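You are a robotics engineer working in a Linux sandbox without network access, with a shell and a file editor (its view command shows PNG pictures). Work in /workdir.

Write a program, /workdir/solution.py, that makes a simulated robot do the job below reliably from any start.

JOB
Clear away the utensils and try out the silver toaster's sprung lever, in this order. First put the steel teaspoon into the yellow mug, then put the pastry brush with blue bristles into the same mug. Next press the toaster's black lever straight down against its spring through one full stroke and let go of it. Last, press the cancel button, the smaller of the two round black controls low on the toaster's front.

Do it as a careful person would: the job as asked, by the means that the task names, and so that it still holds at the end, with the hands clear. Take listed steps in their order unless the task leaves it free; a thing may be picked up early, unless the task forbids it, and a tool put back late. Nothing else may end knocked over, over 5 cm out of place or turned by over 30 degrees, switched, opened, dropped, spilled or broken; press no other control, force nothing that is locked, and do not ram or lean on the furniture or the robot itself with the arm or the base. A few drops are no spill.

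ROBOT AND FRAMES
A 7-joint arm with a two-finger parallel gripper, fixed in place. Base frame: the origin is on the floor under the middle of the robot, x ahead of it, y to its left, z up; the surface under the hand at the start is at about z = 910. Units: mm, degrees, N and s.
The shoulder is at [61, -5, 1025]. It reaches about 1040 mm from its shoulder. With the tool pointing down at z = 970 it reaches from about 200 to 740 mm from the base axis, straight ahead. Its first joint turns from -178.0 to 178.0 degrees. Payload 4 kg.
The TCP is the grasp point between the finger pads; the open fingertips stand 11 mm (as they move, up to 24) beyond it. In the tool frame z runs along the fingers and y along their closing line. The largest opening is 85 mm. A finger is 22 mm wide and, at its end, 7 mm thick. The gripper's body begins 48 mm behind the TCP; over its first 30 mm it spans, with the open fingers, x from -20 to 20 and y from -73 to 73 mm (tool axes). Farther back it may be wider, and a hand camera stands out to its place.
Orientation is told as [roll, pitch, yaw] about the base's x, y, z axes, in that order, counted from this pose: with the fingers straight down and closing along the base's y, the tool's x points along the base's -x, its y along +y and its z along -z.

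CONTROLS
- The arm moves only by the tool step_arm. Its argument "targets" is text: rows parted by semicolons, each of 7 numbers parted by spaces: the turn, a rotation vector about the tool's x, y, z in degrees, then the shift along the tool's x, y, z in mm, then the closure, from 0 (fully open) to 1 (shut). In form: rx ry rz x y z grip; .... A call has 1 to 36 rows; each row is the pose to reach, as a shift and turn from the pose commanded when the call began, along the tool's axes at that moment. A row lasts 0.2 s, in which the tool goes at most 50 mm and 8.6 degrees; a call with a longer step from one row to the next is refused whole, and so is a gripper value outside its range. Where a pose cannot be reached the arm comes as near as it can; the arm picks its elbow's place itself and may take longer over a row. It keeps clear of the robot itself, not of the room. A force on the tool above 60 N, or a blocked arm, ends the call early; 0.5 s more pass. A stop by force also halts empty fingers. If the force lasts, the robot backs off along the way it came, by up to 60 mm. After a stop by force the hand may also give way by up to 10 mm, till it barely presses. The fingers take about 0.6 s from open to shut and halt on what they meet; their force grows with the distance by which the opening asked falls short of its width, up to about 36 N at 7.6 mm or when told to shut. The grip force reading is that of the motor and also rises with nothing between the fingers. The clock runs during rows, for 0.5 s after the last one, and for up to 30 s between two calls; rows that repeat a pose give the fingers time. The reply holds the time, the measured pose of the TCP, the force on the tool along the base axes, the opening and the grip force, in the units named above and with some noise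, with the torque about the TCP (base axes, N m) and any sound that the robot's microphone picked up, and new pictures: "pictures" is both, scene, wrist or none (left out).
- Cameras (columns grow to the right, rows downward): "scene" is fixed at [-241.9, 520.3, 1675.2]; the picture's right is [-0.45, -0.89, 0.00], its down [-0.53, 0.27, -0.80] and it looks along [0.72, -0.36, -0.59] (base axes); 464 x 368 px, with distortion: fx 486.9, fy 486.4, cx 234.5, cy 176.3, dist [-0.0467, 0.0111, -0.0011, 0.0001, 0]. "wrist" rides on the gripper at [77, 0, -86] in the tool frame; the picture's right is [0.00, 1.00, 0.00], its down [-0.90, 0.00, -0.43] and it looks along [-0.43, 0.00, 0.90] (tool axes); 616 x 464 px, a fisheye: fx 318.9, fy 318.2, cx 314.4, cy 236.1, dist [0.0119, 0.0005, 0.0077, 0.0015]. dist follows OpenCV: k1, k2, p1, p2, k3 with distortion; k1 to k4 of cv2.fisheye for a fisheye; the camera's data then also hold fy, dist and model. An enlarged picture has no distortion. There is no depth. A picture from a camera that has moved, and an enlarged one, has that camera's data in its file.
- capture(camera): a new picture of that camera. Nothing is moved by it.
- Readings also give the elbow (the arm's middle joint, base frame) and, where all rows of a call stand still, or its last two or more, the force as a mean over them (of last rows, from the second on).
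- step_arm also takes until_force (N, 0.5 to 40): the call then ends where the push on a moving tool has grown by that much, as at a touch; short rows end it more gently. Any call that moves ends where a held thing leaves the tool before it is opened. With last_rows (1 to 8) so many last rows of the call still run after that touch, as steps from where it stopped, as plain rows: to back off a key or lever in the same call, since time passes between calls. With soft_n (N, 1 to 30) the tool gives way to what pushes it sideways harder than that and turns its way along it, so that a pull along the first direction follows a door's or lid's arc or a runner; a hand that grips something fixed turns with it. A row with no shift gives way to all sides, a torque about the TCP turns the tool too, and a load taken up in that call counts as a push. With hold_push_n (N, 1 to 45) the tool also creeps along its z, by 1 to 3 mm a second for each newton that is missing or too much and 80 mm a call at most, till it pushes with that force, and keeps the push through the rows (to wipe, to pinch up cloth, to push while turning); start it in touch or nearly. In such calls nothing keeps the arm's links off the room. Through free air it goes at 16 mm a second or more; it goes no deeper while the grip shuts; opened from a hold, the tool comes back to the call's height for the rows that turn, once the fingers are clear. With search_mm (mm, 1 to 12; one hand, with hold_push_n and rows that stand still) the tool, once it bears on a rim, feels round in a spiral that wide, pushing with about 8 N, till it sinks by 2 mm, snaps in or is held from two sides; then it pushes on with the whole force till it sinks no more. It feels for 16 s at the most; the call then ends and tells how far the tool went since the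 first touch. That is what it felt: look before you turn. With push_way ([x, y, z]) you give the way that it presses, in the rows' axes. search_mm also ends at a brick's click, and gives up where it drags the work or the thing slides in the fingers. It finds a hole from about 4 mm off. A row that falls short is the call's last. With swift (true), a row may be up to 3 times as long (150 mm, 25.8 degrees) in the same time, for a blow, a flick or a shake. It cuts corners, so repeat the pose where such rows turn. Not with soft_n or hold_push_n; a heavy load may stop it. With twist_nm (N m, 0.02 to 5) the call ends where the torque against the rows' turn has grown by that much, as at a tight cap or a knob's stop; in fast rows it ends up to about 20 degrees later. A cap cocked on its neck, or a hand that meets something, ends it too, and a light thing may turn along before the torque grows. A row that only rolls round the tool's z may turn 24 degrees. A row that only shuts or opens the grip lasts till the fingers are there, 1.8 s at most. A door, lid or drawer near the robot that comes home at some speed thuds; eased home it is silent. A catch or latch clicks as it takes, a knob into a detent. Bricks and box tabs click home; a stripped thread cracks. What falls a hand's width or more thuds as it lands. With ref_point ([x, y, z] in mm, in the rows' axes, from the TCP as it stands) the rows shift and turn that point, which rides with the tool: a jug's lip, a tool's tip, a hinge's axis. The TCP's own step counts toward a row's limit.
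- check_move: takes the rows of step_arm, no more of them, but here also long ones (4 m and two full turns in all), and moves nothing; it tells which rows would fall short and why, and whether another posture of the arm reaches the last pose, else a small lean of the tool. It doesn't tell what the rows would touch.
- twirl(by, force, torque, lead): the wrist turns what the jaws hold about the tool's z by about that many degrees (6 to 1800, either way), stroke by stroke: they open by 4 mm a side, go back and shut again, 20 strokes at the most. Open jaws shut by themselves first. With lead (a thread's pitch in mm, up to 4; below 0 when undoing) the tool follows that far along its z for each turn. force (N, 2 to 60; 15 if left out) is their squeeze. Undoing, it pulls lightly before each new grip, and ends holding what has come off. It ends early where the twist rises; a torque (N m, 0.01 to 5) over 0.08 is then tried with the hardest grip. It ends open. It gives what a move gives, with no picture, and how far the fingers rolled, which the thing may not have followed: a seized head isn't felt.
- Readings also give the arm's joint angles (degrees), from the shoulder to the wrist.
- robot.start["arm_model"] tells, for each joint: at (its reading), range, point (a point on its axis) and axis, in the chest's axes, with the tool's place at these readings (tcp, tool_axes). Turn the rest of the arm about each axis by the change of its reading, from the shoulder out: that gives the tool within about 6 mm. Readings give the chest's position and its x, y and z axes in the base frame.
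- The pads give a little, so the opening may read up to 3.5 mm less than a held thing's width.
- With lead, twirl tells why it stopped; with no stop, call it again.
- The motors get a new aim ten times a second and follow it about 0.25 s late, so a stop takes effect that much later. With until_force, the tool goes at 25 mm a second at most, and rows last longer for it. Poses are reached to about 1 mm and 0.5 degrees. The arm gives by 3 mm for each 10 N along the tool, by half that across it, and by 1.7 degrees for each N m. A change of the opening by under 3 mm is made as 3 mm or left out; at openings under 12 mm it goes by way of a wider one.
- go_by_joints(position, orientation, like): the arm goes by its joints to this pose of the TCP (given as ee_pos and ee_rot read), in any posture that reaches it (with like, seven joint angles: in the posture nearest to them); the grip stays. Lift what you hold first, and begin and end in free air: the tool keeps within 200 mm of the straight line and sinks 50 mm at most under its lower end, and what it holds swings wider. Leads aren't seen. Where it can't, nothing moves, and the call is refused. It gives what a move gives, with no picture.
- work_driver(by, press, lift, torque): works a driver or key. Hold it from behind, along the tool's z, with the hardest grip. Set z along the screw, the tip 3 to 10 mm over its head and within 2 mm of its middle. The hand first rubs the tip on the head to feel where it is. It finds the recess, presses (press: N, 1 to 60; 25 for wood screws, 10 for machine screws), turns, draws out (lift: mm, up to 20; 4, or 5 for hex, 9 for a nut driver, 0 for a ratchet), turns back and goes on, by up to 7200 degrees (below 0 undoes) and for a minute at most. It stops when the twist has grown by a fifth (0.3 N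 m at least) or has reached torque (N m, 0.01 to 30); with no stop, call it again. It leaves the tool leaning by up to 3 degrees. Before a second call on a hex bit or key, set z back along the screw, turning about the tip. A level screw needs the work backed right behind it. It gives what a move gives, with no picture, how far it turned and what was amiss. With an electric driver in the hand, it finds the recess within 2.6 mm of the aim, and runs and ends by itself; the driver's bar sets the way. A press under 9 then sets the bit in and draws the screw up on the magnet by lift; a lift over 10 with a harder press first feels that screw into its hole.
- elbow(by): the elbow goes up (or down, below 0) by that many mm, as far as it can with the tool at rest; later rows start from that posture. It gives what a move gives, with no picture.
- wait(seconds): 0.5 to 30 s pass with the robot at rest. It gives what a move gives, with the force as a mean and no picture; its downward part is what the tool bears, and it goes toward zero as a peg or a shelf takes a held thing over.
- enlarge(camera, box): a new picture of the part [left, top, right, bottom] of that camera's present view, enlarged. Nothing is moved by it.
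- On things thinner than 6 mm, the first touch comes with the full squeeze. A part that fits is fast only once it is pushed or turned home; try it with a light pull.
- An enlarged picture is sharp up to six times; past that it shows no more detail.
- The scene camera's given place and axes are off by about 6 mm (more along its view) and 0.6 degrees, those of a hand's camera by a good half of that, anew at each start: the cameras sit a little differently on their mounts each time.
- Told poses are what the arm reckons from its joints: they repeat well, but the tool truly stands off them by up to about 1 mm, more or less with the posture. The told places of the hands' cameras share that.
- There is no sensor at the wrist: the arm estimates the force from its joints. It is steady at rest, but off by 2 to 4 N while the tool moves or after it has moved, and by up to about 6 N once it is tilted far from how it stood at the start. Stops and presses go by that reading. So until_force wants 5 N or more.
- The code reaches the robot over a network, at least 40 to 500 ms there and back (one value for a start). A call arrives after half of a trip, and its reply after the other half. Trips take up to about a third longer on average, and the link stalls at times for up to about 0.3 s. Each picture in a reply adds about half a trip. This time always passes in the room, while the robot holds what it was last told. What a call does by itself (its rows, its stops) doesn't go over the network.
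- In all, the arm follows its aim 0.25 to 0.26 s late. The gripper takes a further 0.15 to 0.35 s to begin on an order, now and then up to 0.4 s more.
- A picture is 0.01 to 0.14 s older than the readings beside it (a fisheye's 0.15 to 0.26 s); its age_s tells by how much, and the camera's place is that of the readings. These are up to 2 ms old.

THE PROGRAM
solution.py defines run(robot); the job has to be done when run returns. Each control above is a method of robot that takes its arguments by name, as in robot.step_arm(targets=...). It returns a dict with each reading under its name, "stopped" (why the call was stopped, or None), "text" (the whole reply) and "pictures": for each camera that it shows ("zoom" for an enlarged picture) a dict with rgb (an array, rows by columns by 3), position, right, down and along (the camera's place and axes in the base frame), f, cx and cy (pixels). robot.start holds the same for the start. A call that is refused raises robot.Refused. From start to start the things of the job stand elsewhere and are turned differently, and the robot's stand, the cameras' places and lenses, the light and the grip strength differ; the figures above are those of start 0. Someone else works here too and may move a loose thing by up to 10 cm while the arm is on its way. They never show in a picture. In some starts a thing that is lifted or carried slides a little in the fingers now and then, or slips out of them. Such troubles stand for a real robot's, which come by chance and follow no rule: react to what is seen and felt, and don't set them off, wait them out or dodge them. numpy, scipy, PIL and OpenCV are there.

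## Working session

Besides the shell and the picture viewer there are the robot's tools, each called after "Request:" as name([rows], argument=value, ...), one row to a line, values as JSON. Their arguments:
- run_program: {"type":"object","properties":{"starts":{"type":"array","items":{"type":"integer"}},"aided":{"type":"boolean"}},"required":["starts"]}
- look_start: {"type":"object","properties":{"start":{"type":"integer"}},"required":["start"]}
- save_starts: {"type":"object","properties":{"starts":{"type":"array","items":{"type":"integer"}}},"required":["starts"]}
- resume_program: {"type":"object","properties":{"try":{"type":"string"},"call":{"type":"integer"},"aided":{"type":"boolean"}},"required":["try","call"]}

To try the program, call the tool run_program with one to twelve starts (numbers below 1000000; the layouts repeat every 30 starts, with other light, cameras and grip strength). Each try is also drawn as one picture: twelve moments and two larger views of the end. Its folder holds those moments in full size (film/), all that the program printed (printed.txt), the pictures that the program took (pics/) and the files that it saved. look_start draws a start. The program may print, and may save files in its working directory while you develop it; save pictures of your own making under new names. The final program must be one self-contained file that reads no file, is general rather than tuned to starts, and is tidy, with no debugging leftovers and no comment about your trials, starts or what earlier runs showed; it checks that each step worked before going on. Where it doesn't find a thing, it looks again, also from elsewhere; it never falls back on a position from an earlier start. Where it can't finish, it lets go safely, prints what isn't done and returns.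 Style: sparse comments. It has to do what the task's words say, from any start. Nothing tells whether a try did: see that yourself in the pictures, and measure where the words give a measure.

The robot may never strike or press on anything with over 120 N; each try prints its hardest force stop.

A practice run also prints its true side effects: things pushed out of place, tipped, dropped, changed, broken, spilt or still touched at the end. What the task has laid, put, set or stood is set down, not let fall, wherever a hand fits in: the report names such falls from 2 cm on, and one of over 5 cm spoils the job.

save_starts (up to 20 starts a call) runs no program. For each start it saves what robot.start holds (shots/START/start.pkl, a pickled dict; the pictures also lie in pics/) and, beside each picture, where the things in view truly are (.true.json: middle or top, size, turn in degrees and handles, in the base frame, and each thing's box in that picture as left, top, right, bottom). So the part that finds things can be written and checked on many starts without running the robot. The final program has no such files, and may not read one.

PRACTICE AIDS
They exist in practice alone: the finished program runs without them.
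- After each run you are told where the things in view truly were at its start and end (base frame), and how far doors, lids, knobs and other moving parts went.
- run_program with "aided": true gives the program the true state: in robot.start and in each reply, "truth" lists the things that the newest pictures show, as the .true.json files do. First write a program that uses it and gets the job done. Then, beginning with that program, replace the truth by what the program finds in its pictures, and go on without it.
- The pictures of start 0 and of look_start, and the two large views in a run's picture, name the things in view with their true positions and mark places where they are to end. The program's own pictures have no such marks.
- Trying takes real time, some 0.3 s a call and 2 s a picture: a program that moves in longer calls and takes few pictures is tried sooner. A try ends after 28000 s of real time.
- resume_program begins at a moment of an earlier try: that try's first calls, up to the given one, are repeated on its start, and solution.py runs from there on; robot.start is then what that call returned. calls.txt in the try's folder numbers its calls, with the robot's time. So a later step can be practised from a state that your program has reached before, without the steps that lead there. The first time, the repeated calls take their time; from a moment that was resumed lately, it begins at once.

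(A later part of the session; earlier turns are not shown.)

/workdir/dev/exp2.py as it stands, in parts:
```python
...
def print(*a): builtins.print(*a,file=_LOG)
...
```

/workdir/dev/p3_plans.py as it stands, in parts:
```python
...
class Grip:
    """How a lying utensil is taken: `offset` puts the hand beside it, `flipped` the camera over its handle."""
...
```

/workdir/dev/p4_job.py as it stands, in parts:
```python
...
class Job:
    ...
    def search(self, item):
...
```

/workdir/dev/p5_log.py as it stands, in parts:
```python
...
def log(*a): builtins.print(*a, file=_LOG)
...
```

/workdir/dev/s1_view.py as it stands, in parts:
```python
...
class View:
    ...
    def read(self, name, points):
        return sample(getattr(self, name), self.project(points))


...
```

Request:
run_program(starts=[11,20,0,7], aided=true)

```text
start 11: the program ran to its end; ended at 282 s after 109 calls; force stops 0; side effects: none; picture: runs/014_start11/film.png
truly, at the start (base frame, mm): teaspoon middle [609.0, 565.0, 917.0], turned -9.0 degrees; mug middle [507.0, -49.0, 957.0], turned -75.0 degrees; pastry brush middle [620.0, 250.0, 1105.0], turned 0.0 degrees; toaster lever middle [621.0, 250.0, 1036.0], slid to -0.0 (shut 0.0, open 76.0); toaster cancel button middle [515.0, 280.0, 948.0], slid to -0.0 (shut 0.0, open 2.0); kettle lid middle [658.0, -236.0, 1125.0], turned to -0.0 degrees (shut 0.0, open 82.0); toaster browning dial middle [512.0, 220.0, 948.0], turned to 100.0 degrees (shut 0.0, open 250.0); kettle middle [662.0, -263.0, 1024.0], turned -80.0 degrees
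truly, at the end (base frame, mm): teaspoon middle [509.0, -52.0, 981.0], turned 103.0 degrees; mug middle [507.0, -49.0, 957.0], turned -75.0 degrees; pastry brush middle [517.0, -54.0, 1010.0], turned 118.0 degrees; toaster lever middle [621.0, 250.0, 1036.0], slid to -0.0 (shut 0.0, open 76.0); toaster cancel button middle [515.0, 280.0, 948.0], slid to -0.0 (shut 0.0, open 2.0); toaster browning dial middle [512.0, 220.0, 948.0], turned to 100.0 degrees (shut 0.0, open 250.0); toaster middle [652.0, 250.0, 1005.0], turned -90.0 degrees
truly, parts that move: toaster lever slides from 0 (shut) to 76 (open) mm: -0 at the start, -0 to 75.7 on the way, -0 at the end; toaster cancel button slides from 0 (shut) to 2 (open) mm: -0 at the start, -0 to 1.5 on the way, -0 at the end; kettle lid turns from 0 (shut) to 82 (open) degrees: -0 at the start, -0 to -0 on the way, -0 at the end; toaster browning dial turns from 0 (shut) to 250 (open) degrees: 100 at the start, 100 to 100 on the way, 100 at the end; kettle switch turns from 0 (shut) to 14 (open) degrees: 0 at the start, 0 to 0 on the way, 0 at the end

start 20: the program ran to its end; ended at 292 s after 133 calls; force stops 0; side effects: none; picture: runs/014_start20/film.png
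truly, at the start (base frame, mm): teaspoon middle [311.0, 157.0, 917.0], turned 88.0 degrees; mug middle [436.0, -224.0, 957.0], turned 179.0 degrees; pastry brush middle [620.0, 250.0, 1105.0], turned 0.0 degrees; toaster lever middle [621.0, 250.0, 1036.0], slid to -0.0 (shut 0.0, open 76.0); toaster browning dial middle [512.0, 220.0, 948.0], turned to 100.0 degrees (shut 0.0, open 250.0)
truly, at the end (base frame, mm): teaspoon middle [454.0, -243.0, 979.0], turned 95.0 degrees; mug middle [436.0, -224.0, 957.0], turned 179.0 degrees; pastry brush middle [449.0, -245.0, 1013.0], turned 80.0 degrees; toaster lever middle [621.0, 250.0, 1036.0], slid to -0.0 (shut 0.0, open 76.0); toaster cancel button middle [515.0, 280.0, 948.0], slid to -0.0 (shut 0.0, open 2.0); toaster browning dial middle [512.0, 220.0, 948.0], turned to 100.0 degrees (shut 0.0, open 250.0); toaster middle [652.0, 250.0, 1005.0], turned -90.0 degrees
truly, parts that move: toaster lever slides from 0 (shut) to 76 (open) mm: -0 at the start, -0 to 75.6 on the way, -0 at the end; toaster browning dial turns from 0 (shut) to 250 (open) degrees: 100 at the start, 100 to 100 on the way, 100 at the end; kettle lid turns from 0 (shut) to 82 (open) degrees: -0 at the start, -0 to -0 on the way, -0 at the end; kettle switch turns from 0 (shut) to 14 (open) degrees: 0 at the start, 0 to 0 on the way, 0 at the end; toaster cancel button slides from 0 (shut) to 2 (open) mm: -0 at the start, -0 to 1.6 on the way, -0 at the end

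start 0: the program ran to its end; ended at 310 s after 125 calls; force stops 0; side effects: none; picture: runs/014_start0/film.png
truly, at the start (base frame, mm): teaspoon middle [446.0, 427.0, 917.0], turned 135.0 degrees; mug middle [339.0, -28.0, 957.0], turned -1.0 degrees; pastry brush middle [570.0, 250.0, 1105.0], turned 0.0 degrees; toaster lever middle [571.0, 250.0, 1036.0], slid to -0.0 (shut 0.0, open 76.0); toaster cancel button middle [465.0, 280.0, 948.0], slid to -0.0 (shut 0.0, open 2.0); kettle lid middle [608.0, -236.0, 1125.0], turned to -0.0 degrees (shut 0.0, open 82.0); kettle middle [612.0, -263.0, 1024.0], turned -80.0 degrees; kettle switch middle [521.0, -304.0, 948.0], turned to 0.0 degrees (shut 0.0, open 14.0); kettle base middle [607.0, -232.0, 921.0], turned -80.0 degrees; toaster browning dial middle [462.0, 220.0, 948.0], turned to 100.0 degrees (shut 0.0, open 250.0)
truly, at the end (base frame, mm): teaspoon middle [327.0, -44.0, 978.0], turned 163.0 degrees; mug middle [339.0, -28.0, 957.0], turned -1.0 degrees; pastry brush middle [327.0, -51.0, 1011.0], turned 104.0 degrees; toaster lever middle [571.0, 250.0, 1036.0], slid to -0.0 (shut 0.0, open 76.0); toaster cancel button middle [465.0, 280.0, 948.0], slid to -0.0 (shut 0.0, open 2.0); toaster browning dial middle [462.0, 220.0, 948.0], turned to 100.0 degrees (shut 0.0, open 250.0); toaster middle [602.0, 250.0, 1005.0], turned -90.0 degrees
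truly, parts that move: toaster lever slides from 0 (shut) to 76 (open) mm: -0 at the start, -0 to 75.6 on the way, -0 at the end; toaster cancel button slides from 0 (shut) to 2 (open) mm: -0 at the start, -0 to 1.7 on the way, -0 at the end; kettle lid turns from 0 (shut) to 82 (open) degrees: -0 at the start, -0 to -0 on the way, -0 at the end; kettle switch turns from 0 (shut) to 14 (open) degrees: 0 at the start, 0 to 0 on the way, 0 at the end; toaster browning dial turns from 0 (shut) to 250 (open) degrees: 100 at the start, 100 to 100 on the way, 100 at the end

start 7: the program ran to its end; ended at 273 s after 128 calls; force stops 0; side effects: none; picture: runs/014_start7/film.png
truly, at the start (base frame, mm): teaspoon middle [689.0, 478.0, 917.0], turned -22.0 degrees; mug middle [376.0, -136.0, 957.0], turned 154.0 degrees; pastry brush middle [620.0, 250.0, 1105.0], turned 0.0 degrees; toaster lever middle [621.0, 250.0, 1036.0], slid to -0.0 (shut 0.0, open 76.0); toaster cancel button middle [515.0, 280.0, 948.0], slid to -0.0 (shut 0.0, open 2.0); toaster browning dial middle [512.0, 220.0, 948.0], turned to 100.0 degrees (shut 0.0, open 250.0); toaster middle [652.0, 250.0, 1005.0], turned -90.0 degrees
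truly, at the end (base frame, mm): teaspoon middle [395.0, -165.0, 981.0], turned 89.0 degrees; mug middle [376.0, -136.0, 957.0], turned 154.0 degrees; pastry brush middle [396.0, -170.0, 1010.0], turned 101.0 degrees; toaster lever middle [621.0, 250.0, 1036.0], slid to -0.0 (shut 0.0, open 76.0); toaster cancel button middle [515.0, 280.0, 948.0], slid to -0.0 (shut 0.0, open 2.0); toaster browning dial middle [512.0, 220.0, 948.0], turned to 100.0 degrees (shut 0.0, open 250.0); toaster middle [652.0, 250.0, 1005.0], turned -90.0 degrees
truly, parts that move: toaster lever slides from 0 (shut) to 76 (open) mm: -0 at the start, -0 to 75.6 on the way, -0 at the end; toaster cancel button slides from 0 (shut) to 2 (open) mm: -0 at the start, -0 to 1.7 on the way, -0 at the end; toaster browning dial turns from 0 (shut) to 250 (open) degrees: 100 at the start, 100 to 100 on the way, 100 at the end; kettle lid turns from 0 (shut) to 82 (open) degrees: -0 at the start, -0 to -0 on the way, -0 at the end; kettle switch turns from 0 (shut) to 14 (open) degrees: 0 at the start, 0 to 0 on the way, 0 at the end
```

```bash
cd /workdir/dev; cat > sm.py <<'E'
import sys,re,glob
for d in sorted(sum([glob.glob(f'/workdir/runs/{a}*') for a in sys.argv[1:]],[])):
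    out=[]; cpu=0
    try: L=open(d+'/log.txt').read().splitlines()
    except OSError: continue
    for l in L:
        q=re.search(r'q=(\d?\.\d+|-\S+) \[',l); q=q.group(1).replace('0.','.') if q else ''
        none='-> None' in l; m=re.search(r'\[([\d.]+)s\]$',l); cpu=max(cpu,float(m.group(1)) if m else 0)
        if l.startswith('> '): out.append(' '+{'survey':'S','pick_up':'PICK','put_in_mug':'MUG','set_down':'SET','recover':'REC','stands_in_mug':'IN','press_lever':'LEV','press_cancel':'CAN','withdraw':'W','search':'SRCH'}.get(l.split()[1],l.split()[1].upper())+(':b' if 'pastry' in l and 'pick' in l else ''))
        elif ' raised ' in l: out.append('!'+l.split(' raised ')[1].replace('Interrupted ','')[-48:].replace(' ','_'))
        elif 'Grip(' in l: out.append(re.search(r'Grip\((.*?)\)',l).group(1).replace(' b0','').replace(' o0','').replace(' ',''))
        elif 'open_to 0 ' in l: out.append(re.search(r'w=\S+',l).group(0))
        elif 'reach  -> None' in l: out.append('noreach')
        elif 'Traceback' in l or 'Error' in l: out.append(l)
        else:
            for k,v in (('find_lying','l'),('find_held','h'),('find_standing','s'),('refine_toaster','t'),('find_mug','m')):
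                if l.strip().startswith(k+' ') and (k!='find_mug' or none): out.append(v+('X' if none else '')+q)
    pr=open(d+'/printed.txt').read().strip()[:300] if glob.glob(d+'/printed.txt') else ''
    print(d.split('/')[-1],f'cpu{cpu:.0f}',' '.join(out),pr)
E
python sm.py 014; grep -E "mount|find_toaster|find_edges|find_kettle" ../runs/014*/log.txt | cut -c9-200
```

```text
014_start0 cpu7  S l.58 l.55  PICK h112t2o-13 l.64 mX.10 lX.31  SRCH mX l.56  PICK h112t2 mX.25 l.69 mX l.73 w=8.8 h.57  MUG h.66 h.66 !the_utensil_slipped_out  REC  IN s.56  PICK:b h132t25 l.70 mX.27 l.62 w=16.3 h.59  MUG h.59  MUG h.59 h.54  IN s.64  LEV w=0.0 t2.88 t5.29 t2.99  CAN t2.81  W 
014_start11 cpu7  S l.65 l.60  PICK h112t33 mX l.68 mX l.64 w=8.8 h.61  MUG h.53 h.53  IN s.54  PICK:b h132t25 l.76 l.67 w=16.8 h.61  MUG h.55 h.58  IN s.64  LEV w=0.0 t2.81 t5.09 t3.00  CAN t2.84  W 
014_start20 cpu7  S l.54 l.55  PICK h100t17 mX l.60 mX l.67 w=8.5 h.59  MUG h.62 h.61  IN  UNWIND s.48  PICK:b  UNWIND h132t33 l.64 l.57 w=16.3 h.60  MUG h.53 h.53  IN  UNWIND s.64  LEV w=0.0  UNWIND mX.08 t2.75  UNWIND t5.08 mX.11 t2.84  CAN mX.04 t2.77  W 
014_start7 cpu7  S l.57 l.57  PICK h100t33o-13 mX l.65 mX l.79 w=8.1 h.65  MUG h.59 h.61  IN s.62  PICK:b h132t25 l.71 l.62 w=16.9 h.61  MUG !_left_the_tool;_the_commanded_pose_is_now_the_me !_left_the_tool;_the_commanded_pose_is_now_the_me  REC  SRCH mX.15 lX.34 mX l.51  PICK:b h132t25 l.84 l.73 w=16.9 h.59  MUG h.56 h.44  IN s.49  LEV w=0.0 mX.20 t2.82 t5.22 mX.22 t2.95  CAN mX.20 t2.84  W 
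014_start0/log.txt:  find_mount_error  -> [1.5, 2.2, -4.0] q=0.69 [0.1s]
014_start0/log.txt:  find_toaster  -> [602.0, 250.6, -0.3] q=6.94 [0.9s]
014_start0/log.txt:  find_edges  -> {back:([1.0, -0.0, 0.0], 830.8), left:([0.0, 1.0, 0.0], 597.3), front:([-1.0, 0.0, 0.0], -238.8)}  [0.1s]
014_start0/log.txt:  find_kettle  -> ([606.3, -229.2], -80.0) q=2.14 [0.2s]
014_start11/log.txt:  find_mount_error  -> [2.0, -1.2, -3.3] q=0.67 [0.1s]
014_start11/log.txt:  find_toaster  -> [650.0, 249.6, -0.2] q=9.81 [0.9s]
014_start11/log.txt:  find_edges  -> {back:([1.0, -0.0, 0.0], 879.1), left:([0.0, 1.0, 0.0], 592.0), front:([-1.0, 0.0, 0.0], -287.1)}  [0.1s]
014_start11/log.txt:  find_kettle  -> ([652.8, -229.8], -80.0) q=2.34 [0.2s]
014_start20/log.txt:  find_mount_error  -> [2.7, -0.5, 2.4] q=0.70 [0.1s]
014_start20/log.txt:  find_toaster  -> [653.1, 250.1, -0.1] q=8.46 [0.9s]
014_start20/log.txt:  find_edges  -> {back:([1.0, -0.0, 0.0], 886.6), left:([0.0, 1.0, 0.0], 599.5), front:([-1.0, 0.0, 0.0], -290.6)}  [0.1s]
014_start20/log.txt:  find_kettle  -> ([656.9, -229.5], -80.0) q=2.27 [0.2s]
014_start7/log.txt:  find_mount_error  -> [-0.7, -0.7, 1.7] q=0.69 [0.1s]
014_start7/log.txt:  find_toaster  -> [652.0, 251.3, -0.2] q=9.33 [0.9s]
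014_start7/log.txt:  find_edges  -> {back:([1.0, -0.0, 0.0], 885.2), left:([0.0, 1.0, 0.0], 597.3), front:([-1.0, 0.0, 0.0], -289.2)}  [0.1s]
014_start7/log.txt:  find_kettle  -> ([656.9, -228.6], -80.0) q=2.15 [0.2s]
```

Request:
run_program(starts=[1,2,3,4,5,6,13,14,15,19], aided=true)

```text
start 1: the program ran to its end; ended at 282 s after 111 calls; force stops 0; side effects: none; picture: runs/015_start1/film.png
truly, at the start (base frame, mm): teaspoon middle [450.0, 449.0, 917.0], turned 33.0 degrees; mug middle [432.0, -157.0, 957.0], turned 114.0 degrees; pastry brush middle [570.0, 250.0, 1105.0], turned 0.0 degrees; toaster lever middle [571.0, 250.0, 1036.0], slid to -0.0 (shut 0.0, open 76.0); toaster cancel button middle [465.0, 280.0, 948.0], slid to -0.0 (shut 0.0, open 2.0); kettle lid middle [608.0, -236.0, 1125.0], turned to -0.0 degrees (shut 0.0, open 82.0); kettle middle [612.0, -263.0, 1024.0], turned -80.0 degrees; kettle switch middle [521.0, -304.0, 948.0], turned to 0.0 degrees (shut 0.0, open 14.0); kettle base middle [607.0, -232.0, 921.0], turned -80.0 degrees; toaster browning dial middle [462.0, 220.0, 948.0], turned to 100.0 degrees (shut 0.0, open 250.0)
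truly, at the end (base frame, mm): teaspoon middle [440.0, -195.0, 981.0], turned 92.0 degrees; mug middle [432.0, -157.0, 957.0], turned 114.0 degrees; pastry brush middle [432.0, -202.0, 1011.0], turned 88.0 degrees; toaster lever middle [571.0, 250.0, 1036.0], slid to -0.0 (shut 0.0, open 76.0); toaster cancel button middle [465.0, 280.0, 948.0], slid to -0.0 (shut 0.0, open 2.0); toaster browning dial middle [462.0, 220.0, 948.0], turned to 100.0 degrees (shut 0.0, open 250.0); toaster middle [602.0, 250.0, 1005.0], turned -90.0 degrees
truly, parts that move: toaster lever slides from 0 (shut) to 76 (open) mm: -0 at the start, -0 to 75.6 on the way, -0 at the end; toaster cancel button slides from 0 (shut) to 2 (open) mm: -0 at the start, -0 to 1.7 on the way, -0 at the end; kettle lid turns from 0 (shut) to 82 (open) degrees: -0 at the start, -0 to -0 on the way, -0 at the end; kettle switch turns from 0 (shut) to 14 (open) degrees: 0 at the start, 0 to 0 on the way, 0 at the end; toaster browning dial turns from 0 (shut) to 250 (open) degrees: 100 at the start, 100 to 100 on the way, 100 at the end

start 2: the program ran to its end; ended at 482 s after 208 calls; force stops 0; side effects: none; picture: runs/015_start2/film.png
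truly, at the start (base frame, mm): teaspoon middle [402.0, 478.0, 917.0], turned -1.0 degrees; mug middle [646.0, 40.0, 957.0], turned -87.0 degrees; pastry brush middle [570.0, 250.0, 1105.0], turned 0.0 degrees; toaster lever middle [571.0, 250.0, 1036.0], slid to -0.0 (shut 0.0, open 76.0); toaster cancel button middle [465.0, 280.0, 948.0], slid to -0.0 (shut 0.0, open 2.0); toaster browning dial middle [462.0, 220.0, 948.0], turned to 100.0 degrees (shut 0.0, open 250.0); kettle lid middle [608.0, -236.0, 1125.0], turned to -0.0 degrees (shut 0.0, open 82.0); toaster middle [602.0, 250.0, 1005.0], turned -90.0 degrees
truly, at the end (base frame, mm): teaspoon middle [662.0, 72.0, 981.0], turned -135.0 degrees; mug middle [646.0, 40.0, 957.0], turned -87.0 degrees; pastry brush middle [667.0, 73.0, 1010.0], turned -144.0 degrees; toaster lever middle [571.0, 250.0, 1036.0], slid to -0.0 (shut 0.0, open 76.0); toaster cancel button middle [465.0, 280.0, 948.0], slid to -0.0 (shut 0.0, open 2.0); toaster browning dial middle [462.0, 220.0, 948.0], turned to 100.0 degrees (shut 0.0, open 250.0); toaster middle [602.0, 250.0, 1005.0], turned -90.0 degrees
truly, parts that move: toaster lever slides from 0 (shut) to 76 (open) mm: -0 at the start, -0 to 75.6 on the way, -0 at the end; toaster cancel button slides from 0 (shut) to 2 (open) mm: -0 at the start, -0 to 1.7 on the way, -0 at the end; toaster browning dial turns from 0 (shut) to 250 (open) degrees: 100 at the start, 100 to 100 on the way, 100 at the end; kettle lid turns from 0 (shut) to 82 (open) degrees: -0 at the start, -0 to -0 on the way, -0 at the end; kettle switch turns from 0 (shut) to 14 (open) degrees: 0 at the start, 0 to 0 on the way, 0 at the end

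start 3: the program ran to its end; ended at 236 s after 109 calls; force stops 0; side effects: none; picture: runs/015_start3/film.png
truly, at the start (base frame, mm): teaspoon middle [213.0, 366.0, 917.0], turned -73.0 degrees; mug middle [365.0, -113.0, 957.0], turned -109.0 degrees; pastry brush middle [520.0, 300.0, 1105.0], turned 0.0 degrees; toaster lever middle [521.0, 300.0, 1036.0], slid to -0.0 (shut 0.0, open 76.0); toaster cancel button middle [415.0, 330.0, 948.0], slid to -0.0 (shut 0.0, open 2.0); kettle lid middle [558.0, -186.0, 1125.0], turned to -0.0 degrees (shut 0.0, open 82.0); kettle middle [562.0, -213.0, 1024.0], turned -80.0 degrees; toaster browning dial middle [412.0, 270.0, 948.0], turned to 100.0 degrees (shut 0.0, open 250.0); kettle switch middle [471.0, -254.0, 948.0], turned to 0.0 degrees (shut 0.0, open 14.0); kettle base middle [557.0, -182.0, 921.0], turned -80.0 degrees; toaster middle [552.0, 300.0, 1005.0], turned -90.0 degrees; toaster plug middle [788.0, 120.0, 1080.0], turned -90.0 degrees
truly, at the end (base frame, mm): mug middle [365.0, -113.0, 957.0], turned -109.0 degrees; pastry brush middle [380.0, -122.0, 1011.0], turned 107.0 degrees; toaster lever middle [521.0, 300.0, 1036.0], slid to -0.0 (shut 0.0, open 76.0); toaster cancel button middle [415.0, 330.0, 948.0], slid to -0.0 (shut 0.0, open 2.0); toaster browning dial middle [412.0, 270.0, 948.0], turned to 100.0 degrees (shut 0.0, open 250.0); toaster middle [552.0, 300.0, 1005.0], turned -90.0 degrees
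truly, parts that move: toaster lever slides from 0 (shut) to 76 (open) mm: -0 at the start, -0 to 75.6 on the way, -0 at the end; toaster cancel button slides from 0 (shut) to 2 (open) mm: -0 at the start, -0 to 1.7 on the way, -0 at the end; kettle lid turns from 0 (shut) to 82 (open) degrees: -0 at the start, -0 to -0 on the way, -0 at the end; toaster browning dial turns from 0 (shut) to 250 (open) degrees: 100 at the start, 100 to 100 on the way, 100 at the end; kettle switch turns from 0 (shut) to 14 (open) degrees: 0 at the start, 0 to 0 on the way, 0 at the end; egg box lid turns from 0 (shut) to 150 (open) degrees: -0 at the start, -0 to -0 on the way, -0 at the end

start 4: the program ran to its end; ended at 238 s after 105 calls; force stops 0; side effects: none; picture: runs/015_start4/film.png
truly, at the start (base frame, mm): teaspoon middle [478.0, 469.0, 917.0], turned -18.0 degrees; mug middle [260.0, -3.0, 957.0], turned 163.0 degrees; pastry brush middle [520.0, 200.0, 1105.0], turned 0.0 degrees; toaster lever middle [521.0, 200.0, 1036.0], slid to -0.0 (shut 0.0, open 76.0); toaster cancel button middle [415.0, 230.0, 948.0], slid to -0.0 (shut 0.0, open 2.0); toaster browning dial middle [412.0, 170.0, 948.0], turned to 100.0 degrees (shut 0.0, open 250.0); toaster middle [552.0, 200.0, 1005.0], turned -90.0 degrees
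truly, at the end (base frame, mm): teaspoon middle [284.0, -29.0, 981.0], turned 109.0 degrees; mug middle [260.0, -3.0, 957.0], turned 163.0 degrees; pastry brush middle [292.0, -32.0, 1010.0], turned 117.0 degrees; toaster lever middle [521.0, 200.0, 1036.0], slid to -0.0 (shut 0.0, open 76.0); toaster cancel button middle [415.0, 230.0, 948.0], slid to -0.0 (shut 0.0, open 2.0); toaster browning dial middle [412.0, 170.0, 948.0], turned to 100.0 degrees (shut 0.0, open 250.0); toaster middle [552.0, 200.0, 1005.0], turned -90.0 degrees
truly, parts that move: toaster lever slides from 0 (shut) to 76 (open) mm: -0 at the start, -0 to 75.6 on the way, -0 at the end; toaster cancel button slides from 0 (shut) to 2 (open) mm: -0 at the start, -0 to 1.9 on the way, -0 at the end; toaster browning dial turns from 0 (shut) to 250 (open) degrees: 100 at the start, 100 to 100 on the way, 100 at the end; kettle lid turns from 0 (shut) to 82 (open) degrees: -0 at the start, -0 to -0 on the way, -0 at the end; kettle switch turns from 0 (shut) to 14 (open) degrees: 0 at the start, 0 to 0 on the way, 0 at the end

start 5: the program ran to its end; ended at 272 s after 127 calls; force stops 0; side effects: none; picture: runs/015_start5/film.png
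truly, at the start (base frame, mm): teaspoon middle [492.0, 604.0, 917.0], turned 16.0 degrees; mug middle [239.0, 159.0, 957.0], turned 170.0 degrees; pastry brush middle [520.0, 300.0, 1105.0], turned 0.0 degrees; toaster lever middle [521.0, 300.0, 1036.0], slid to -0.0 (shut 0.0, open 76.0); toaster cancel button middle [415.0, 330.0, 948.0], slid to -0.0 (shut 0.0, open 2.0); toaster browning dial middle [412.0, 270.0, 948.0], turned to 100.0 degrees (shut 0.0, open 250.0); toaster middle [552.0, 300.0, 1005.0], turned -90.0 degrees
truly, at the end (base frame, mm): teaspoon middle [273.0, 146.0, 979.0], turned 148.0 degrees; mug middle [239.0, 159.0, 957.0], turned 170.0 degrees; pastry brush middle [520.0, 300.0, 1105.0], turned 0.0 degrees; toaster lever middle [521.0, 300.0, 1036.0], slid to -0.0 (shut 0.0, open 76.0); toaster cancel button middle [415.0, 330.0, 948.0], slid to -0.0 (shut 0.0, open 2.0); kettle lid middle [558.0, -186.0, 1125.0], turned to -0.0 degrees (shut 0.0, open 82.0); lid middle [670.0, -540.0, 1177.0], turned -90.0 degrees; kettle switch middle [471.0, -254.0, 948.0], turned to 0.0 degrees (shut 0.0, open 14.0); kettle middle [562.0, -213.0, 1024.0], turned -80.0 degrees; sunflower oil bottle middle [670.0, -540.0, 1046.0], turned -90.0 degrees; egg box lid middle [419.0, -750.0, 969.0], turned to -0.0 degrees (shut 0.0, open 150.0)
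truly, parts that move: toaster lever slides from 0 (shut) to 76 (open) mm: -0 at the start, -0 to -0 on the way, -0 at the end; toaster cancel button slides from 0 (shut) to 2 (open) mm: -0 at the start, -0 to -0 on the way, -0 at the end; toaster browning dial turns from 0 (shut) to 250 (open) degrees: 100 at the start, 100 to 100 on the way, 100 at the end; kettle lid turns from 0 (shut) to 82 (open) degrees: -0 at the start, -0 to -0 on the way, -0 at the end; kettle switch turns from 0 (shut) to 14 (open) degrees: 0 at the start, 0 to 0 on the way, 0 at the end; egg box lid turns from 0 (shut) to 150 (open) degrees: -0 at the start, -0 to -0 on the way, -0 at the end
Not done: put the teaspoon into the mug; put the pastry brush into the mug; press the toaster's lever; press the cancel button (there is no clear way for the hand).

start 6: the program ran to its end; ended at 368 s after 156 calls; force stops 0; side effects: none; picture: runs/015_start6/film.png
truly, at the start (base frame, mm): teaspoon middle [379.0, 166.0, 917.0], turned -49.0 degrees; mug middle [397.0, -280.0, 957.0], turned -155.0 degrees; pastry brush middle [620.0, 250.0, 1105.0], turned 0.0 degrees; toaster lever middle [621.0, 250.0, 1036.0], slid to -0.0 (shut 0.0, open 76.0); toaster cancel button middle [515.0, 280.0, 948.0], slid to -0.0 (shut 0.0, open 2.0); toaster browning dial middle [512.0, 220.0, 948.0], turned to 100.0 degrees (shut 0.0, open 250.0); toaster middle [652.0, 250.0, 1005.0], turned -90.0 degrees
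truly, at the end (base frame, mm): teaspoon middle [409.0, -292.0, 980.0], turned 71.0 degrees; mug middle [397.0, -280.0, 957.0], turned -155.0 degrees; pastry brush middle [408.0, -297.0, 1011.0], turned 81.0 degrees; toaster lever middle [621.0, 250.0, 1036.0], slid to -0.0 (shut 0.0, open 76.0); toaster cancel button middle [515.0, 280.0, 948.0], slid to -0.0 (shut 0.0, open 2.0); toaster browning dial middle [512.0, 220.0, 948.0], turned to 100.0 degrees (shut 0.0, open 250.0); toaster middle [652.0, 250.0, 1005.0], turned -90.0 degrees
truly, parts that move: toaster lever slides from 0 (shut) to 76 (open) mm: -0 at the start, -0 to 75.6 on the way, -0 at the end; toaster cancel button slides from 0 (shut) to 2 (open) mm: -0 at the start, -0 to 1.6 on the way, -0 at the end; toaster browning dial turns from 0 (shut) to 250 (open) degrees: 100 at the start, 100 to 100 on the way, 100 at the end; kettle lid turns from 0 (shut) to 82 (open) degrees: -0 at the start, -0 to -0 on the way, -0 at the end; kettle switch turns from 0 (shut) to 14 (open) degrees: 0 at the start, 0 to 0 on the way, 0 at the end; egg box lid turns from 0 (shut) to 150 (open) degrees: -0 at the start, -0 to -0 on the way, -0 at the end

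start 13: the program ran to its end; ended at 288 s after 132 calls; force stops 0; side effects: none; picture: runs/015_start13/film.png
truly, at the start (base frame, mm): teaspoon middle [277.0, 401.0, 917.0], turned -67.0 degrees; mug middle [347.0, 114.0, 957.0], turned -152.0 degrees; pastry brush middle [520.0, 300.0, 1105.0], turned 0.0 degrees; toaster lever middle [521.0, 300.0, 1036.0], slid to -0.0 (shut 0.0, open 76.0); toaster browning dial middle [412.0, 270.0, 948.0], turned to 100.0 degrees (shut 0.0, open 250.0)
truly, at the end (base frame, mm): teaspoon middle [377.0, 107.0, 980.0], turned 137.0 degrees; mug middle [347.0, 114.0, 957.0], turned -152.0 degrees; pastry brush middle [383.0, 107.0, 1011.0], turned 138.0 degrees; toaster lever middle [521.0, 300.0, 1036.0], slid to -0.0 (shut 0.0, open 76.0); toaster cancel button middle [415.0, 330.0, 948.0], slid to -0.0 (shut 0.0, open 2.0); toaster browning dial middle [412.0, 270.0, 948.0], turned to 100.0 degrees (shut 0.0, open 250.0); toaster middle [552.0, 300.0, 1005.0], turned -90.0 degrees
truly, parts that move: toaster lever slides from 0 (shut) to 76 (open) mm: -0 at the start, -0 to 75.7 on the way, -0 at the end; toaster browning dial turns from 0 (shut) to 250 (open) degrees: 100 at the start, 100 to 100 on the way, 100 at the end; toaster cancel button slides from 0 (shut) to 2 (open) mm: -0 at the start, -0 to 1.7 on the way, -0 at the end; kettle lid turns from 0 (shut) to 82 (open) degrees: -0 at the start, -0 to -0 on the way, -0 at the end; kettle switch turns from 0 (shut) to 14 (open) degrees: 0 at the start, 0 to 0 on the way, 0 at the end

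start 14: the program ran to its end; ended at 283 s after 126 calls; force stops 0; side effects: none; picture: runs/015_start14/film.png
truly, at the start (base frame, mm): teaspoon middle [381.0, 355.0, 917.0], turned -154.0 degrees; mug middle [392.0, -249.0, 957.0], turned 29.0 degrees; pastry brush middle [620.0, 250.0, 1105.0], turned 0.0 degrees; toaster lever middle [621.0, 250.0, 1036.0], slid to -0.0 (shut 0.0, open 76.0); toaster browning dial middle [512.0, 220.0, 948.0], turned to 100.0 degrees (shut 0.0, open 250.0)
truly, at the end (base frame, mm): teaspoon middle [369.0, -277.0, 980.0], turned 67.0 degrees; mug middle [392.0, -249.0, 957.0], turned 29.0 degrees; pastry brush middle [371.0, -281.0, 1011.0], turned 77.0 degrees; toaster lever middle [621.0, 250.0, 1036.0], slid to -0.0 (shut 0.0, open 76.0); toaster cancel button middle [515.0, 280.0, 948.0], slid to -0.0 (shut 0.0, open 2.0); toaster browning dial middle [512.0, 220.0, 948.0], turned to 100.0 degrees (shut 0.0, open 250.0); toaster middle [652.0, 250.0, 1005.0], turned -90.0 degrees
truly, parts that move: toaster lever slides from 0 (shut) to 76 (open) mm: -0 at the start, -0 to 75.6 on the way, -0 at the end; toaster browning dial turns from 0 (shut) to 250 (open) degrees: 100 at the start, 100 to 100 on the way, 100 at the end; kettle lid turns from 0 (shut) to 82 (open) degrees: -0 at the start, -0 to -0 on the way, -0 at the end; kettle switch turns from 0 (shut) to 14 (open) degrees: 0 at the start, 0 to 0 on the way, 0 at the end; toaster cancel button slides from 0 (shut) to 2 (open) mm: -0 at the start, -0 to 1.6 on the way, -0 at the end

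start 15: the program ran to its end; ended at 318 s after 150 calls; force stops 0; side effects: none; picture: runs/015_start15/film.png
truly, at the start (base frame, mm): teaspoon middle [315.0, 538.0, 917.0], turned -24.0 degrees; mug middle [554.0, -2.0, 957.0], turned 66.0 degrees; pastry brush middle [520.0, 250.0, 1105.0], turned 0.0 degrees; toaster lever middle [521.0, 250.0, 1036.0], slid to -0.0 (shut 0.0, open 76.0); toaster browning dial middle [412.0, 220.0, 948.0], turned to 100.0 degrees (shut 0.0, open 250.0); toaster middle [552.0, 250.0, 1005.0], turned -90.0 degrees
truly, at the end (base frame, mm): teaspoon middle [566.0, -6.0, 981.0], turned -155.0 degrees; mug middle [554.0, -2.0, 957.0], turned 66.0 degrees; pastry brush middle [572.0, -7.0, 1011.0], turned -153.0 degrees; toaster lever middle [521.0, 250.0, 1036.0], slid to -0.0 (shut 0.0, open 76.0); toaster cancel button middle [415.0, 280.0, 948.0], slid to -0.0 (shut 0.0, open 2.0); toaster browning dial middle [412.0, 220.0, 948.0], turned to 100.0 degrees (shut 0.0, open 250.0); toaster middle [552.0, 250.0, 1005.0], turned -90.0 degrees
truly, parts that move: toaster lever slides from 0 (shut) to 76 (open) mm: -0 at the start, -0 to 75.6 on the way, -0 at the end; toaster browning dial turns from 0 (shut) to 250 (open) degrees: 100 at the start, 100 to 100 on the way, 100 at the end; kettle lid turns from 0 (shut) to 82 (open) degrees: -0 at the start, -0 to -0 on the way, -0 at the end; kettle switch turns from 0 (shut) to 14 (open) degrees: 0 at the start, 0 to 0 on the way, 0 at the end; toaster cancel button slides from 0 (shut) to 2 (open) mm: -0 at the start, -0 to 1.6 on the way, -0 at the end

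start 19: the program ran to its end; ended at 318 s after 152 calls; force stops 0; side effects: none; picture: runs/015_start19/film.png
truly, at the start (base frame, mm): teaspoon middle [253.0, 356.0, 917.0], turned 77.0 degrees; mug middle [278.0, -260.0, 957.0], turned 76.0 degrees; pastry brush middle [520.0, 200.0, 1105.0], turned 0.0 degrees; toaster lever middle [521.0, 200.0, 1036.0], slid to -0.0 (shut 0.0, open 76.0); toaster browning dial middle [412.0, 170.0, 948.0], turned to 100.0 degrees (shut 0.0, open 250.0); toaster middle [552.0, 200.0, 1005.0], turned -90.0 degrees
truly, at the end (base frame, mm): teaspoon middle [267.0, -299.0, 980.0], turned 92.0 degrees; mug middle [278.0, -260.0, 957.0], turned 76.0 degrees; pastry brush middle [258.0, -304.0, 1008.0], turned 63.0 degrees; toaster lever middle [521.0, 200.0, 1036.0], slid to -0.0 (shut 0.0, open 76.0); toaster cancel button middle [415.0, 230.0, 948.0], slid to -0.0 (shut 0.0, open 2.0); toaster browning dial middle [412.0, 170.0, 948.0], turned to 100.0 degrees (shut 0.0, open 250.0); toaster middle [552.0, 200.0, 1005.0], turned -90.0 degrees
truly, parts that move: toaster lever slides from 0 (shut) to 76 (open) mm: -0 at the start, -0 to 75.6 on the way, -0 at the end; toaster browning dial turns from 0 (shut) to 250 (open) degrees: 100 at the start, 100 to 100 on the way, 100 at the end; kettle lid turns from 0 (shut) to 82 (open) degrees: -0 at the start, -0 to -0 on the way, -0 at the end; kettle switch turns from 0 (shut) to 14 (open) degrees: 0 at the start, 0 to 0 on the way, 0 at the end; toaster cancel button slides from 0 (shut) to 2 (open) mm: -0 at the start, -0 to 1.9 on the way, -0 at the end
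```

```bash
cd /workdir/dev; sed -i "s/and (k!='find_mug' or none)/and (k!='find_mug' or (none and (q and float(q)>.2)))/; s/\[-48:\]/.replace('; the commanded pose is now the me','')[-28:]/" sm.py; python sm.py 015; tail -n 22 ../runs/015_start5/log.txt | cut -c1-220
```

```text
015_start1 cpu7  S l.67 l.54  PICK h100t25 l.69 l.75 w=7.9 h.55  MUG h.63 h.57  IN s.61  PICK:b h132t25 l.68 l.79  PICK:b h132t25 l.79 l.74 w=16.7 h.64  MUG h.63 h.54  IN s.66  LEV w=0.0 t2.61 t4.84 t2.79  CAN t2.60  W 
015_start13 cpu7  S l.62 l.61  PICK h100t25 l.67 l.66  PICK h100t25 l.69 l.76 w=8.1 !the_held_thing_left_the_tool  REC  SRCH l.53  PICK h100t25 l.66 l.71 w=8.1 h.67  MUG h.62 h.61  IN s.57  PICK:b h132t25 l.70 l.63 w=16.5 h.59  MUG h.60 h.58  IN s.59  LEV w=0.0 t2.60 t4.85 t2.87  CAN t2.69  W 
015_start14 cpu7  S l.61 l.58  PICK h100t17 l.59 l.71 w=8.5 h.58  MUG h.64 h.57  IN s.63  PICK:b h132t25 l.72 l.62 w=16.4 !the_held_thing_left_the_tool  REC  SRCH l.66  PICK:b h132t25 l.73 l.62 w=16.7 h.61  MUG h.58 h.52  IN s.54  LEV w=0.0 t2.66 t4.96 t2.89  CAN t2.66  W 
015_start15 cpu7  S l.62 l.53  PICK  UNWIND h100t25 l.68 l.66 w=8.1 h.61  MUG !the_held_thing_left_the_tool !the_held_thing_left_the_tool  REC  SRCH mX.22 l.56  PICK h100t25 l.57 l.57 w=8.1 h.52  MUG h.62 h.50  IN s.44  PICK:b h132t25 l.70 l.60 w=16.4 h.59  MUG h.63 h.62  IN s.74  LEV w=0.0 t2.77 t5.12 t2.78  CAN t2.76  W 
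015_start19 cpu7  S l.67 l.60  PICK h100t17 l.62 l.82 w=8.0 h.60  MUG !the_held_thing_left_the_tool !the_held_thing_left_the_tool  REC  SRCH l.59  PICK h100t17 l.64 l.70 w=8.0 h.59  MUG h.57 h.47  IN s.52  PICK:b h132t25 l.68 l.74  PICK:b h132t25 l.81 l.74 w=16.6 h.61  MUG !_commanded_pose_is_now_the_m !_commanded_pose_is_now_the_m  REC  SRCH l.84  PICK:b h132t25 l.86 l.79 w=16.3 h.60  MUG h.55 h.54  IN s.59  LEV w=0.0 t2.70 t4.91 t2.90  CAN t2.72  W 
015_start2 cpu7  S l.59 l.60  PICK h100t25 l.77 l.73 w=8.1 !the_held_thing_left_the_tool  REC  SRCH l.68  PICK h100t25 l.76 l.72 w=8.1 h.60  MUG !the_held_thing_left_the_tool !the_held_thing_left_the_tool  REC  SRCH l.56  PICK h100t25 mX.25 l.60 l.66 w=8.1 h.66  MUG !the_held_thing_left_the_tool !the_held_thing_left_the_tool  REC  SRCH l.51  PICK h24t25F l.54 mX.22 l.55 w=9.9 h.16  SET  PICK h100t25 l.56 l.60 w=8.1 h.64  MUG !the_held_thing_left_the_tool !the_held_thing_left_the_tool  REC  SRCH l.63  PICK h100t25o-7 l.58 mX.25 l.60 w=8.1 h.63  MUG h.53 h.47  IN s.67  PICK:b h132t25 l.74 l.69 w=16.4 h.59  MUG h.54 h.58  IN s.70  LEV w=0.0 t2.66 t4.96 t2.91  CAN t2.69  W 
015_start3 cpu7  S l.49 l.60  PICK h100t25 l.58 l.64  PICK h100t25 l.56 l.62 w=8.0 h.59  MUG h.64 h.59  IN s.47  PICK:b h132t25 l.69 l.63 w=16.8 h.61  MUG h.58 h.55  IN s.51  LEV w=0.0 t2.55 t4.60 t2.82  CAN t2.58  W 
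015_start4 cpu7  S l.54 l.62  PICK h100t25 l.60 l.72 w=8.0 h.56  MUG h.55 h.62  IN s.58  PICK:b h132t25 l.72 l.66 w=16.8 h.60  MUG h.57 h.58  IN s.63  LEV w=0.0 t2.69 t4.89 t2.95  CAN t2.73  W 
015_start5 cpu10  S l.52 l.61  PICK h100t25 l.73 l.72 w=8.2 h.60  MUG h.53 h.61 !the_arm_fell_short  REC  SRCH lX.17 lX.33 lX.17 lX.07 lX.29 lX.17 lX.42 lX.07 lX.24 lX.46 lX.38 lX.30 lX.27 l.46  PICK h100t25 lX.42  SRCH lX.27 lX.45 lX.34 lX.36 l.51  PICK noreach  UNWIND noreach !is_no_clear_way_for_the_hand  W Not done: put the teaspoon into the mug; put the pastry brush into the mug; press the toaster's lever; press the cancel button (there is no clear way for the hand).
015_start6 cpu6  S l.61 l.58  PICK h100t25 l.72 l.80 w=8.0 h.67  MUG h.55 h.55  SET  PICK h100t25 l.67 l.77 w=8.0 h.72  MUG h.64 h.58  SET  PICK h100t25 l.71 l.78 w=8.0 h.67  MUG h.59 h.60  IN s.62  PICK:b h132t25 l.70 l.65 w=16.4 h.60  MUG h.56 h.53  IN s.59  LEV w=0.0 t2.82 t5.21 t2.91  CAN t2.83  W 
  reach  -> Plan(1.0 None) t=239.1 [513.1, -388.9, 1124.4] [30, 25, 0] F=[1, 3, 0] w=85.0 q=[-62, 40, -24, 43, -9, 93, 73]   [0.5s]
  look 30 views_around t=240.1 w=85.0 tea=[273.0, 146.0, 979.0],148.0,64 mug=[239.0, 159.0, 957.0],170.0,0 pas=[520.0, 300.0, 1105.0],0.0,0
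  find_mug  -> None  [0.0s]
  find_lying teaspoon 0.5 -> None q=0.34 [0.8s]
  reach  -> Plan(0.3 None) t=245.1 [339.0, -293.8, 1124.4] [-41, 25, 0] F=[1, 1, 0] w=85.0 q=[-67, -5, -16, 102, -7, 58, 12]   [0.4s]
  look 31 views_around t=246.1 w=85.0 tea=[273.0, 146.0, 979.0],148.0,64 mug=[239.0, 159.0, 957.0],170.0,0 pas=[520.0, 300.0, 1105.0],0.0,0
  find_mug  -> None  [0.0s]
  find_lying teaspoon 0.5 -> None q=0.36 [0.8s]
  reach  -> Plan(0.3 None) t=249.9 [366.2, -464.4, 1124.1] [-52, 25, 0] F=[2, 1, 0] w=85.0 q=[-68, 16, -14, 78, 2, 61, 3]   [0.4s]
  look 32 views_around t=250.9 w=85.0 tea=[273.0, 146.0, 979.0],148.0,64 mug=[239.0, 159.0, 957.0],170.0,0 pas=[520.0, 300.0, 1105.0],0.0,0
  find_mug  -> None  [0.0s]
  find_lying teaspoon 0.5 -> Lie([233.6, -867.8, 915.0] yaw -177.3 z 0.00) q=0.51 [0.8s]
> pick_up teaspoon
  open_to 32.1 -> None t=254.3 [366.2, -464.3, 1124.1] [-52, 25, 0] F=[2, 1, 0] w=32.0 q=[-68, 16, -14, 79, 3, 61, 3]   [0.0s]
  reach  -> None t=254.3 [366.2, -464.3, 1124.1] [-52, 25, 0] F=[2, 1, 0] w=32.0 q=[-68, 16, -14, 79, 3, 61, 3]   [5.6s]
> unwind 
  reach  -> Plan(0.2 None) t=262.4 [351.1, -413.3, 1090.2] [-55, 22, 0] F=[1, 2, 1] w=32.0 q=[-65, 12, -13, 90, 4, 57, -3]   [0.4s]
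  untwist  -> None t=264.2 [351.0, -412.4, 1289.6] [-55, 22, 0] F=[2, 2, -4] w=32.0 q=[-61, 16, -10, 47, 4, 96, -2]   [0.0s]
  reach  -> None t=264.2 [351.0, -412.4, 1289.6] [-55, 22, 0] F=[2, 2, -4] w=32.0 q=[-61, 16, -10, 47, 4, 96, -2]   [5.6s]
  pick_up raised Blocked there is no clear way for the hand
> withdraw 
  reach  -> Plan(0.1 None) t=272.2 [351.2, -413.7, 1250.6] [-55, 22, 0] F=[1, 0, -1] w=32.0 q=[-64, 13, -14, 58, 4, 87, -3]   [0.5s]
```

```bash
cd /workdir/dev; grep -n -A24 "> put_in_mug" ../runs/015_start5/log.txt | cut -c1-200 | head -26; echo; grep -A14 "> put_in_mug" ../runs/015_start6/log.txt | cut -c1-200 | head -12; echo; grep -h untwist ../runs/01[45]*/log.txt | cut -c1-120; grep -i -m3 -A1 "go_by" ../runs/015_start5/calls.txt | cut -c1-300
```

```text
33:> put_in_mug 
34-  reach  -> Plan(1.1 (150, 0, -55)) t=88.7 [301.5, 193.9, 1108.8] [150, 0, 0] F=[2, 2, 1] w=8.2 q=[-37, 14, -91, 94, 14, 87, 95]   [0.9s]
35-  look 11 put_in_mug t=89.8 w=8.2 held c=[20.0, 0.0, 32.0] h=[3.0, -0.0, 24.0] tilt=26 z=[1039.0, 1115.0] mug=[239.0, 159.0, 957.0],170.0,0 pas=[520.0, 300.0, 1105.0],0.0,0
36-  find_held  -> Lie([83.8, -0.1, 64.4] yaw 0.6 z 0.44) q=0.53 [0.1s]
37-  find_mug  -> ([256.9, 156.4], 170.0) q=0.71 [0.1s]
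38-  look 12 put_in_mug t=94.2 w=8.2 held c=[20.0, -0.0, 32.0] h=[3.0, -0.0, 23.0] tilt=81 z=[1036.0, 1176.0] mug=[239.0, 159.0, 957.0],170.0,0 pas=[520.0, 300.0, 1105.0],0.0,0
39-  find_held  -> Lie([84.0, 0.1, 61.1] yaw 1.0 z 0.41) q=0.61 [0.1s]
40-  feel 6 5.0 -> False t=99.0 [246.2, 162.4, 1103.0] [150, -57, 0] F=[2, 2, 0] w=8.2 q=[-76, -4, -168, 119, 45, 94, 46]   [0.0s]
41-  feel 6 4.0 -> False t=103.3 [252.9, 159.3, 1031.2] [150, -51, 0] F=[1, 0, 0] w=8.2 q=[-77, -8, -163, 126, 43, 79, 42]   [0.0s]
42-  feel 5 1.5 -> True t=106.0 [253.4, 157.9, 1020.0] [150, -51, 0] F=[1, 0, 0] w=8.2 q=[-76, -8, -162, 128, 43, 76, 41]  stopped in row 11: the force on the tool changed b [0.0s]
43-  look 13 put_in_mug t=107.1 w=8.2 held c=[21.0, -1.0, 32.0] h=[3.0, 0.0, 24.0] tilt=76 z=[915.0, 1054.0] mug=[239.0, 159.0, 957.0],170.0,0 pas=[520.0, 300.0, 1105.0],0.0,0
44-  find_mug  -> ([258.7, 156.0], -50.0) q=0.47 [0.1s]
45-  open_to 24.1 -> None t=109.2 [253.4, 158.0, 1020.1] [150, -51, 0] F=[1, 0, 0] w=24.6 q=[-76, -8, -162, 128, 43, 76, 41]   [0.0s]
46-  put_in_mug raised Interrupted the arm fell short
47-> recover 
48-> search teaspoon
49-  open_to 85.0 -> None t=115.3 [240.3, 165.3, 1067.1] [150, -51, 0] F=[2, 1, -1] w=85.0 q=[-78, -4, -168, 121, 42, 87, 46]   [0.0s]
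50-  check_move refused
51-  check_move refused
52-  check_move refused
53-  check_move refused
54-  check_move refused
55-  check_move refused
56-  reach  -> Plan(0.7 None) t=123.8 [245.8, 120.6, 1141.8] [60, 10, 0] F=[2, 2, 0] w=85.0 q=[-96, 25, -146, 104, 12, 87, 9]   [2.2s]
57-  look 14 views_around t=124.8 w=85.0 tea=[273.0, 146.0, 979.0],148.0,64 mug=[239.0, 159.0, 957.0],170.0,0 pas=[520.0, 300.0, 1105.0],0.0,0

> put_in_mug 
  reach  -> Plan(0.6 (70, 0, -55)) t=91.8 [457.4, -310.8, 1109.5] [70, 0, 0] F=[0, 0, -1] w=7.7 q=[-26, 28, 24, 60, -11, 94, 116]   [0.7s]
  look 11 put_in_mug t=93.0 w=7.7 held c=[13.0, 0.0, 31.0] h=[-4.0, 0.0, 21.0] tilt=31 z=[1036.0, 1121.0] mug=[397.0, -280.0, 957.0],-155.0,0 pas=[620.0, 250.0, 1105.0],0.0,0
  find_held  -> Lie([74.9, 1.0, 64.6] yaw 2.0 z 0.48) q=0.55 [0.1s]
  find_mug  -> ([413.9, -271.5], -155.0) q=0.72 [0.1s]
  look 12 put_in_mug t=97.7 w=7.7 held c=[13.0, -0.0, 30.0] h=[-4.0, 0.0, 21.0] tilt=83 z=[1035.0, 1175.0] mug=[397.0, -280.0, 957.0],-155.0,0 pas=[620.0, 250.0, 1105.0],0.0,0
  find_held  -> Lie([73.4, -0.4, 60.8] yaw 1.1 z 0.46) q=0.55 [0.1s]
> set_down 
  reach  -> Plan(1.5 Lie([612.5, -450.9, 915.0] yaw -30.0 z 0.00)) t=108.2 [522.2, -399.2, 980.4] [-30, 25, 0] F=[0, 1, -1] w=7.3 q=[-21, 31, 36, 88, -36, 46, 40]   [0.5s]
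  feel 6 3.0 -> False t=111.6 [522.6, -398.7, 945.5] [-30, 25, 0] F=[0, 1, -1] w=7.3 q=[-22, 33, 34, 91, -39, 42, 43]   [0.0s]
  feel 5 1.0 -> True t=114.9 [522.0, -398.1, 936.9] [-30, 25, 0] F=[1, 1, 0] w=7.3 q=[-23, 33, 33, 92, -40, 40, 44]  stopped in row 13: the force on the tool changed b [0.0s]
  open_to 24.1 -> None t=116.9 [522.0, -398.1, 936.9] [-30, 25, 0] F=[1, 1, -1] w=24.1 q=[-23, 33, 33, 92, -40, 40, 44]   [0.0s]

  untwist  -> None t=11.2 [367.8, -80.1, 1280.1] [-14, 0, 0] F=[0, 0, -1] w=85.1 q=[-20, 6, -6, 57, 1, 118, 0]   [0.0s]
  untwist  -> None t=11.4 [375.0, -14.8, 1276.8] [-3, 0, 0] F=[0, 0, 0] w=85.2 q=[2, 4, 6, 59, 0, 117, 1]   [0.0s]
  untwist  -> None t=7.7 [217.4, 306.4, 1277.0] [64, 0, 0] F=[0, 0, -1] w=85.3 q=[64, 9, 2, 54, 0, 117, 2]   [0.0s]
  untwist  -> None t=124.6 [420.5, -133.5, 1289.8] [-20, 4, 0] F=[1, 2, -1] w=24.1 q=[133, -14, 142, 47, 10, 117, -5]   
  untwist  -> None t=136.8 [421.1, -133.4, 1290.5] [-20, 4, 0] F=[0, -1, 0] w=42.2 q=[139, -14, 152, 46, 7, 118, -2]   [
  untwist  -> None t=204.1 [421.9, -133.4, 1289.7] [-20, 4, 0] F=[1, 0, 0] w=33.3 q=[142, -14, 157, 46, 6, 117, -1]   [0
  untwist  -> None t=216.4 [422.0, -132.9, 1289.9] [-20, 4, 0] F=[0, 0, 0] w=0.0 q=[136, -14, 146, 46, 9, 118, -4]   [0.
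  untwist  -> None t=239.7 [398.8, 368.2, 1290.2] [48, 22, 0] F=[1, 0, 1] w=0.0 q=[88, 27, 92, 50, -46, 106, 26]   [0.0s
  untwist  -> None t=9.3 [347.1, 143.5, 1279.6] [28, 0, 0] F=[1, -2, 1] w=85.3 q=[26, 6, 0, 57, 0, 118, 1]   [0.0s]
  untwist  -> None t=11.1 [364.0, -96.0, 1279.7] [-17, 0, 0] F=[2, -2, 4] w=85.1 q=[-21, 6, -4, 57, 1, 118, 0]   [0.0s]
  untwist  -> None t=7.1 [150.8, 344.4, 1274.5] [76, 0, 0] F=[0, 2, 0] w=85.3 q=[74, 11, -1, 52, 0, 118, 1]   [0.0s]
  untwist  -> None t=8.1 [269.3, 262.4, 1278.7] [52, 0, 0] F=[0, -1, 1] w=85.1 q=[54, 8, 3, 55, 0, 118, 2]   [0.0s]
  untwist  -> None t=7.9 [218.0, 306.2, 1277.7] [64, 0, 0] F=[-1, 0, 0] w=85.3 q=[64, 9, 2, 53, 0, 118, 2]   [0.0s]
  untwist  -> None t=65.2 [282.8, -312.8, 1290.7] [-55, 4, 0] F=[-1, 0, 0] w=32.0 q=[103, -14, 148, 46, 9, 118, -4]   [0
  untwist  -> None t=8.8 [306.4, 217.5, 1279.1] [42, 0, 0] F=[0, -1, -2] w=85.1 q=[43, 7, 2, 56, 0, 117, 1]   [0.0s]
  untwist  -> None t=11.8 [372.8, 42.4, 1280.3] [8, 0, 0] F=[0, 1, 0] w=85.2 q=[9, 5, 2, 58, 0, 118, 0]   [0.0s]
  untwist  -> None t=11.6 [375.6, 2.9, 1280.2] [0, 0, 0] F=[0, -1, -1] w=85.2 q=[2, 5, 2, 58, 0, 117, 0]   [0.0s]
  untwist  -> None t=8.4 [295.5, 351.5, 1257.0] [57, 0, 0] F=[1, 0, 1] w=85.3 q=[57, 20, 1, 42, 0, 118, 1]   [0.0s]
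  untwist  -> None t=8.3 [298.9, 348.7, 1256.6] [56, 0, 0] F=[2, 2, 0] w=85.0 q=[56, 20, 1, 42, 0, 118, 1]   [0.0s]
  untwist  -> None t=264.2 [351.0, -412.4, 1289.6] [-55, 22, 0] F=[2, 2, -4] w=32.0 q=[-61, 16, -10, 47, 4, 96, -2]   [0
  untwist  -> None t=9.5 [402.7, 219.9, 1262.0] [34, 0, 0] F=[-1, 0, 0] w=85.0 q=[34, 18, 2, 45, -1, 117, 2]   [0.0s]
2 8.3 s go_by_joints
3 13.5 s step_arm
```

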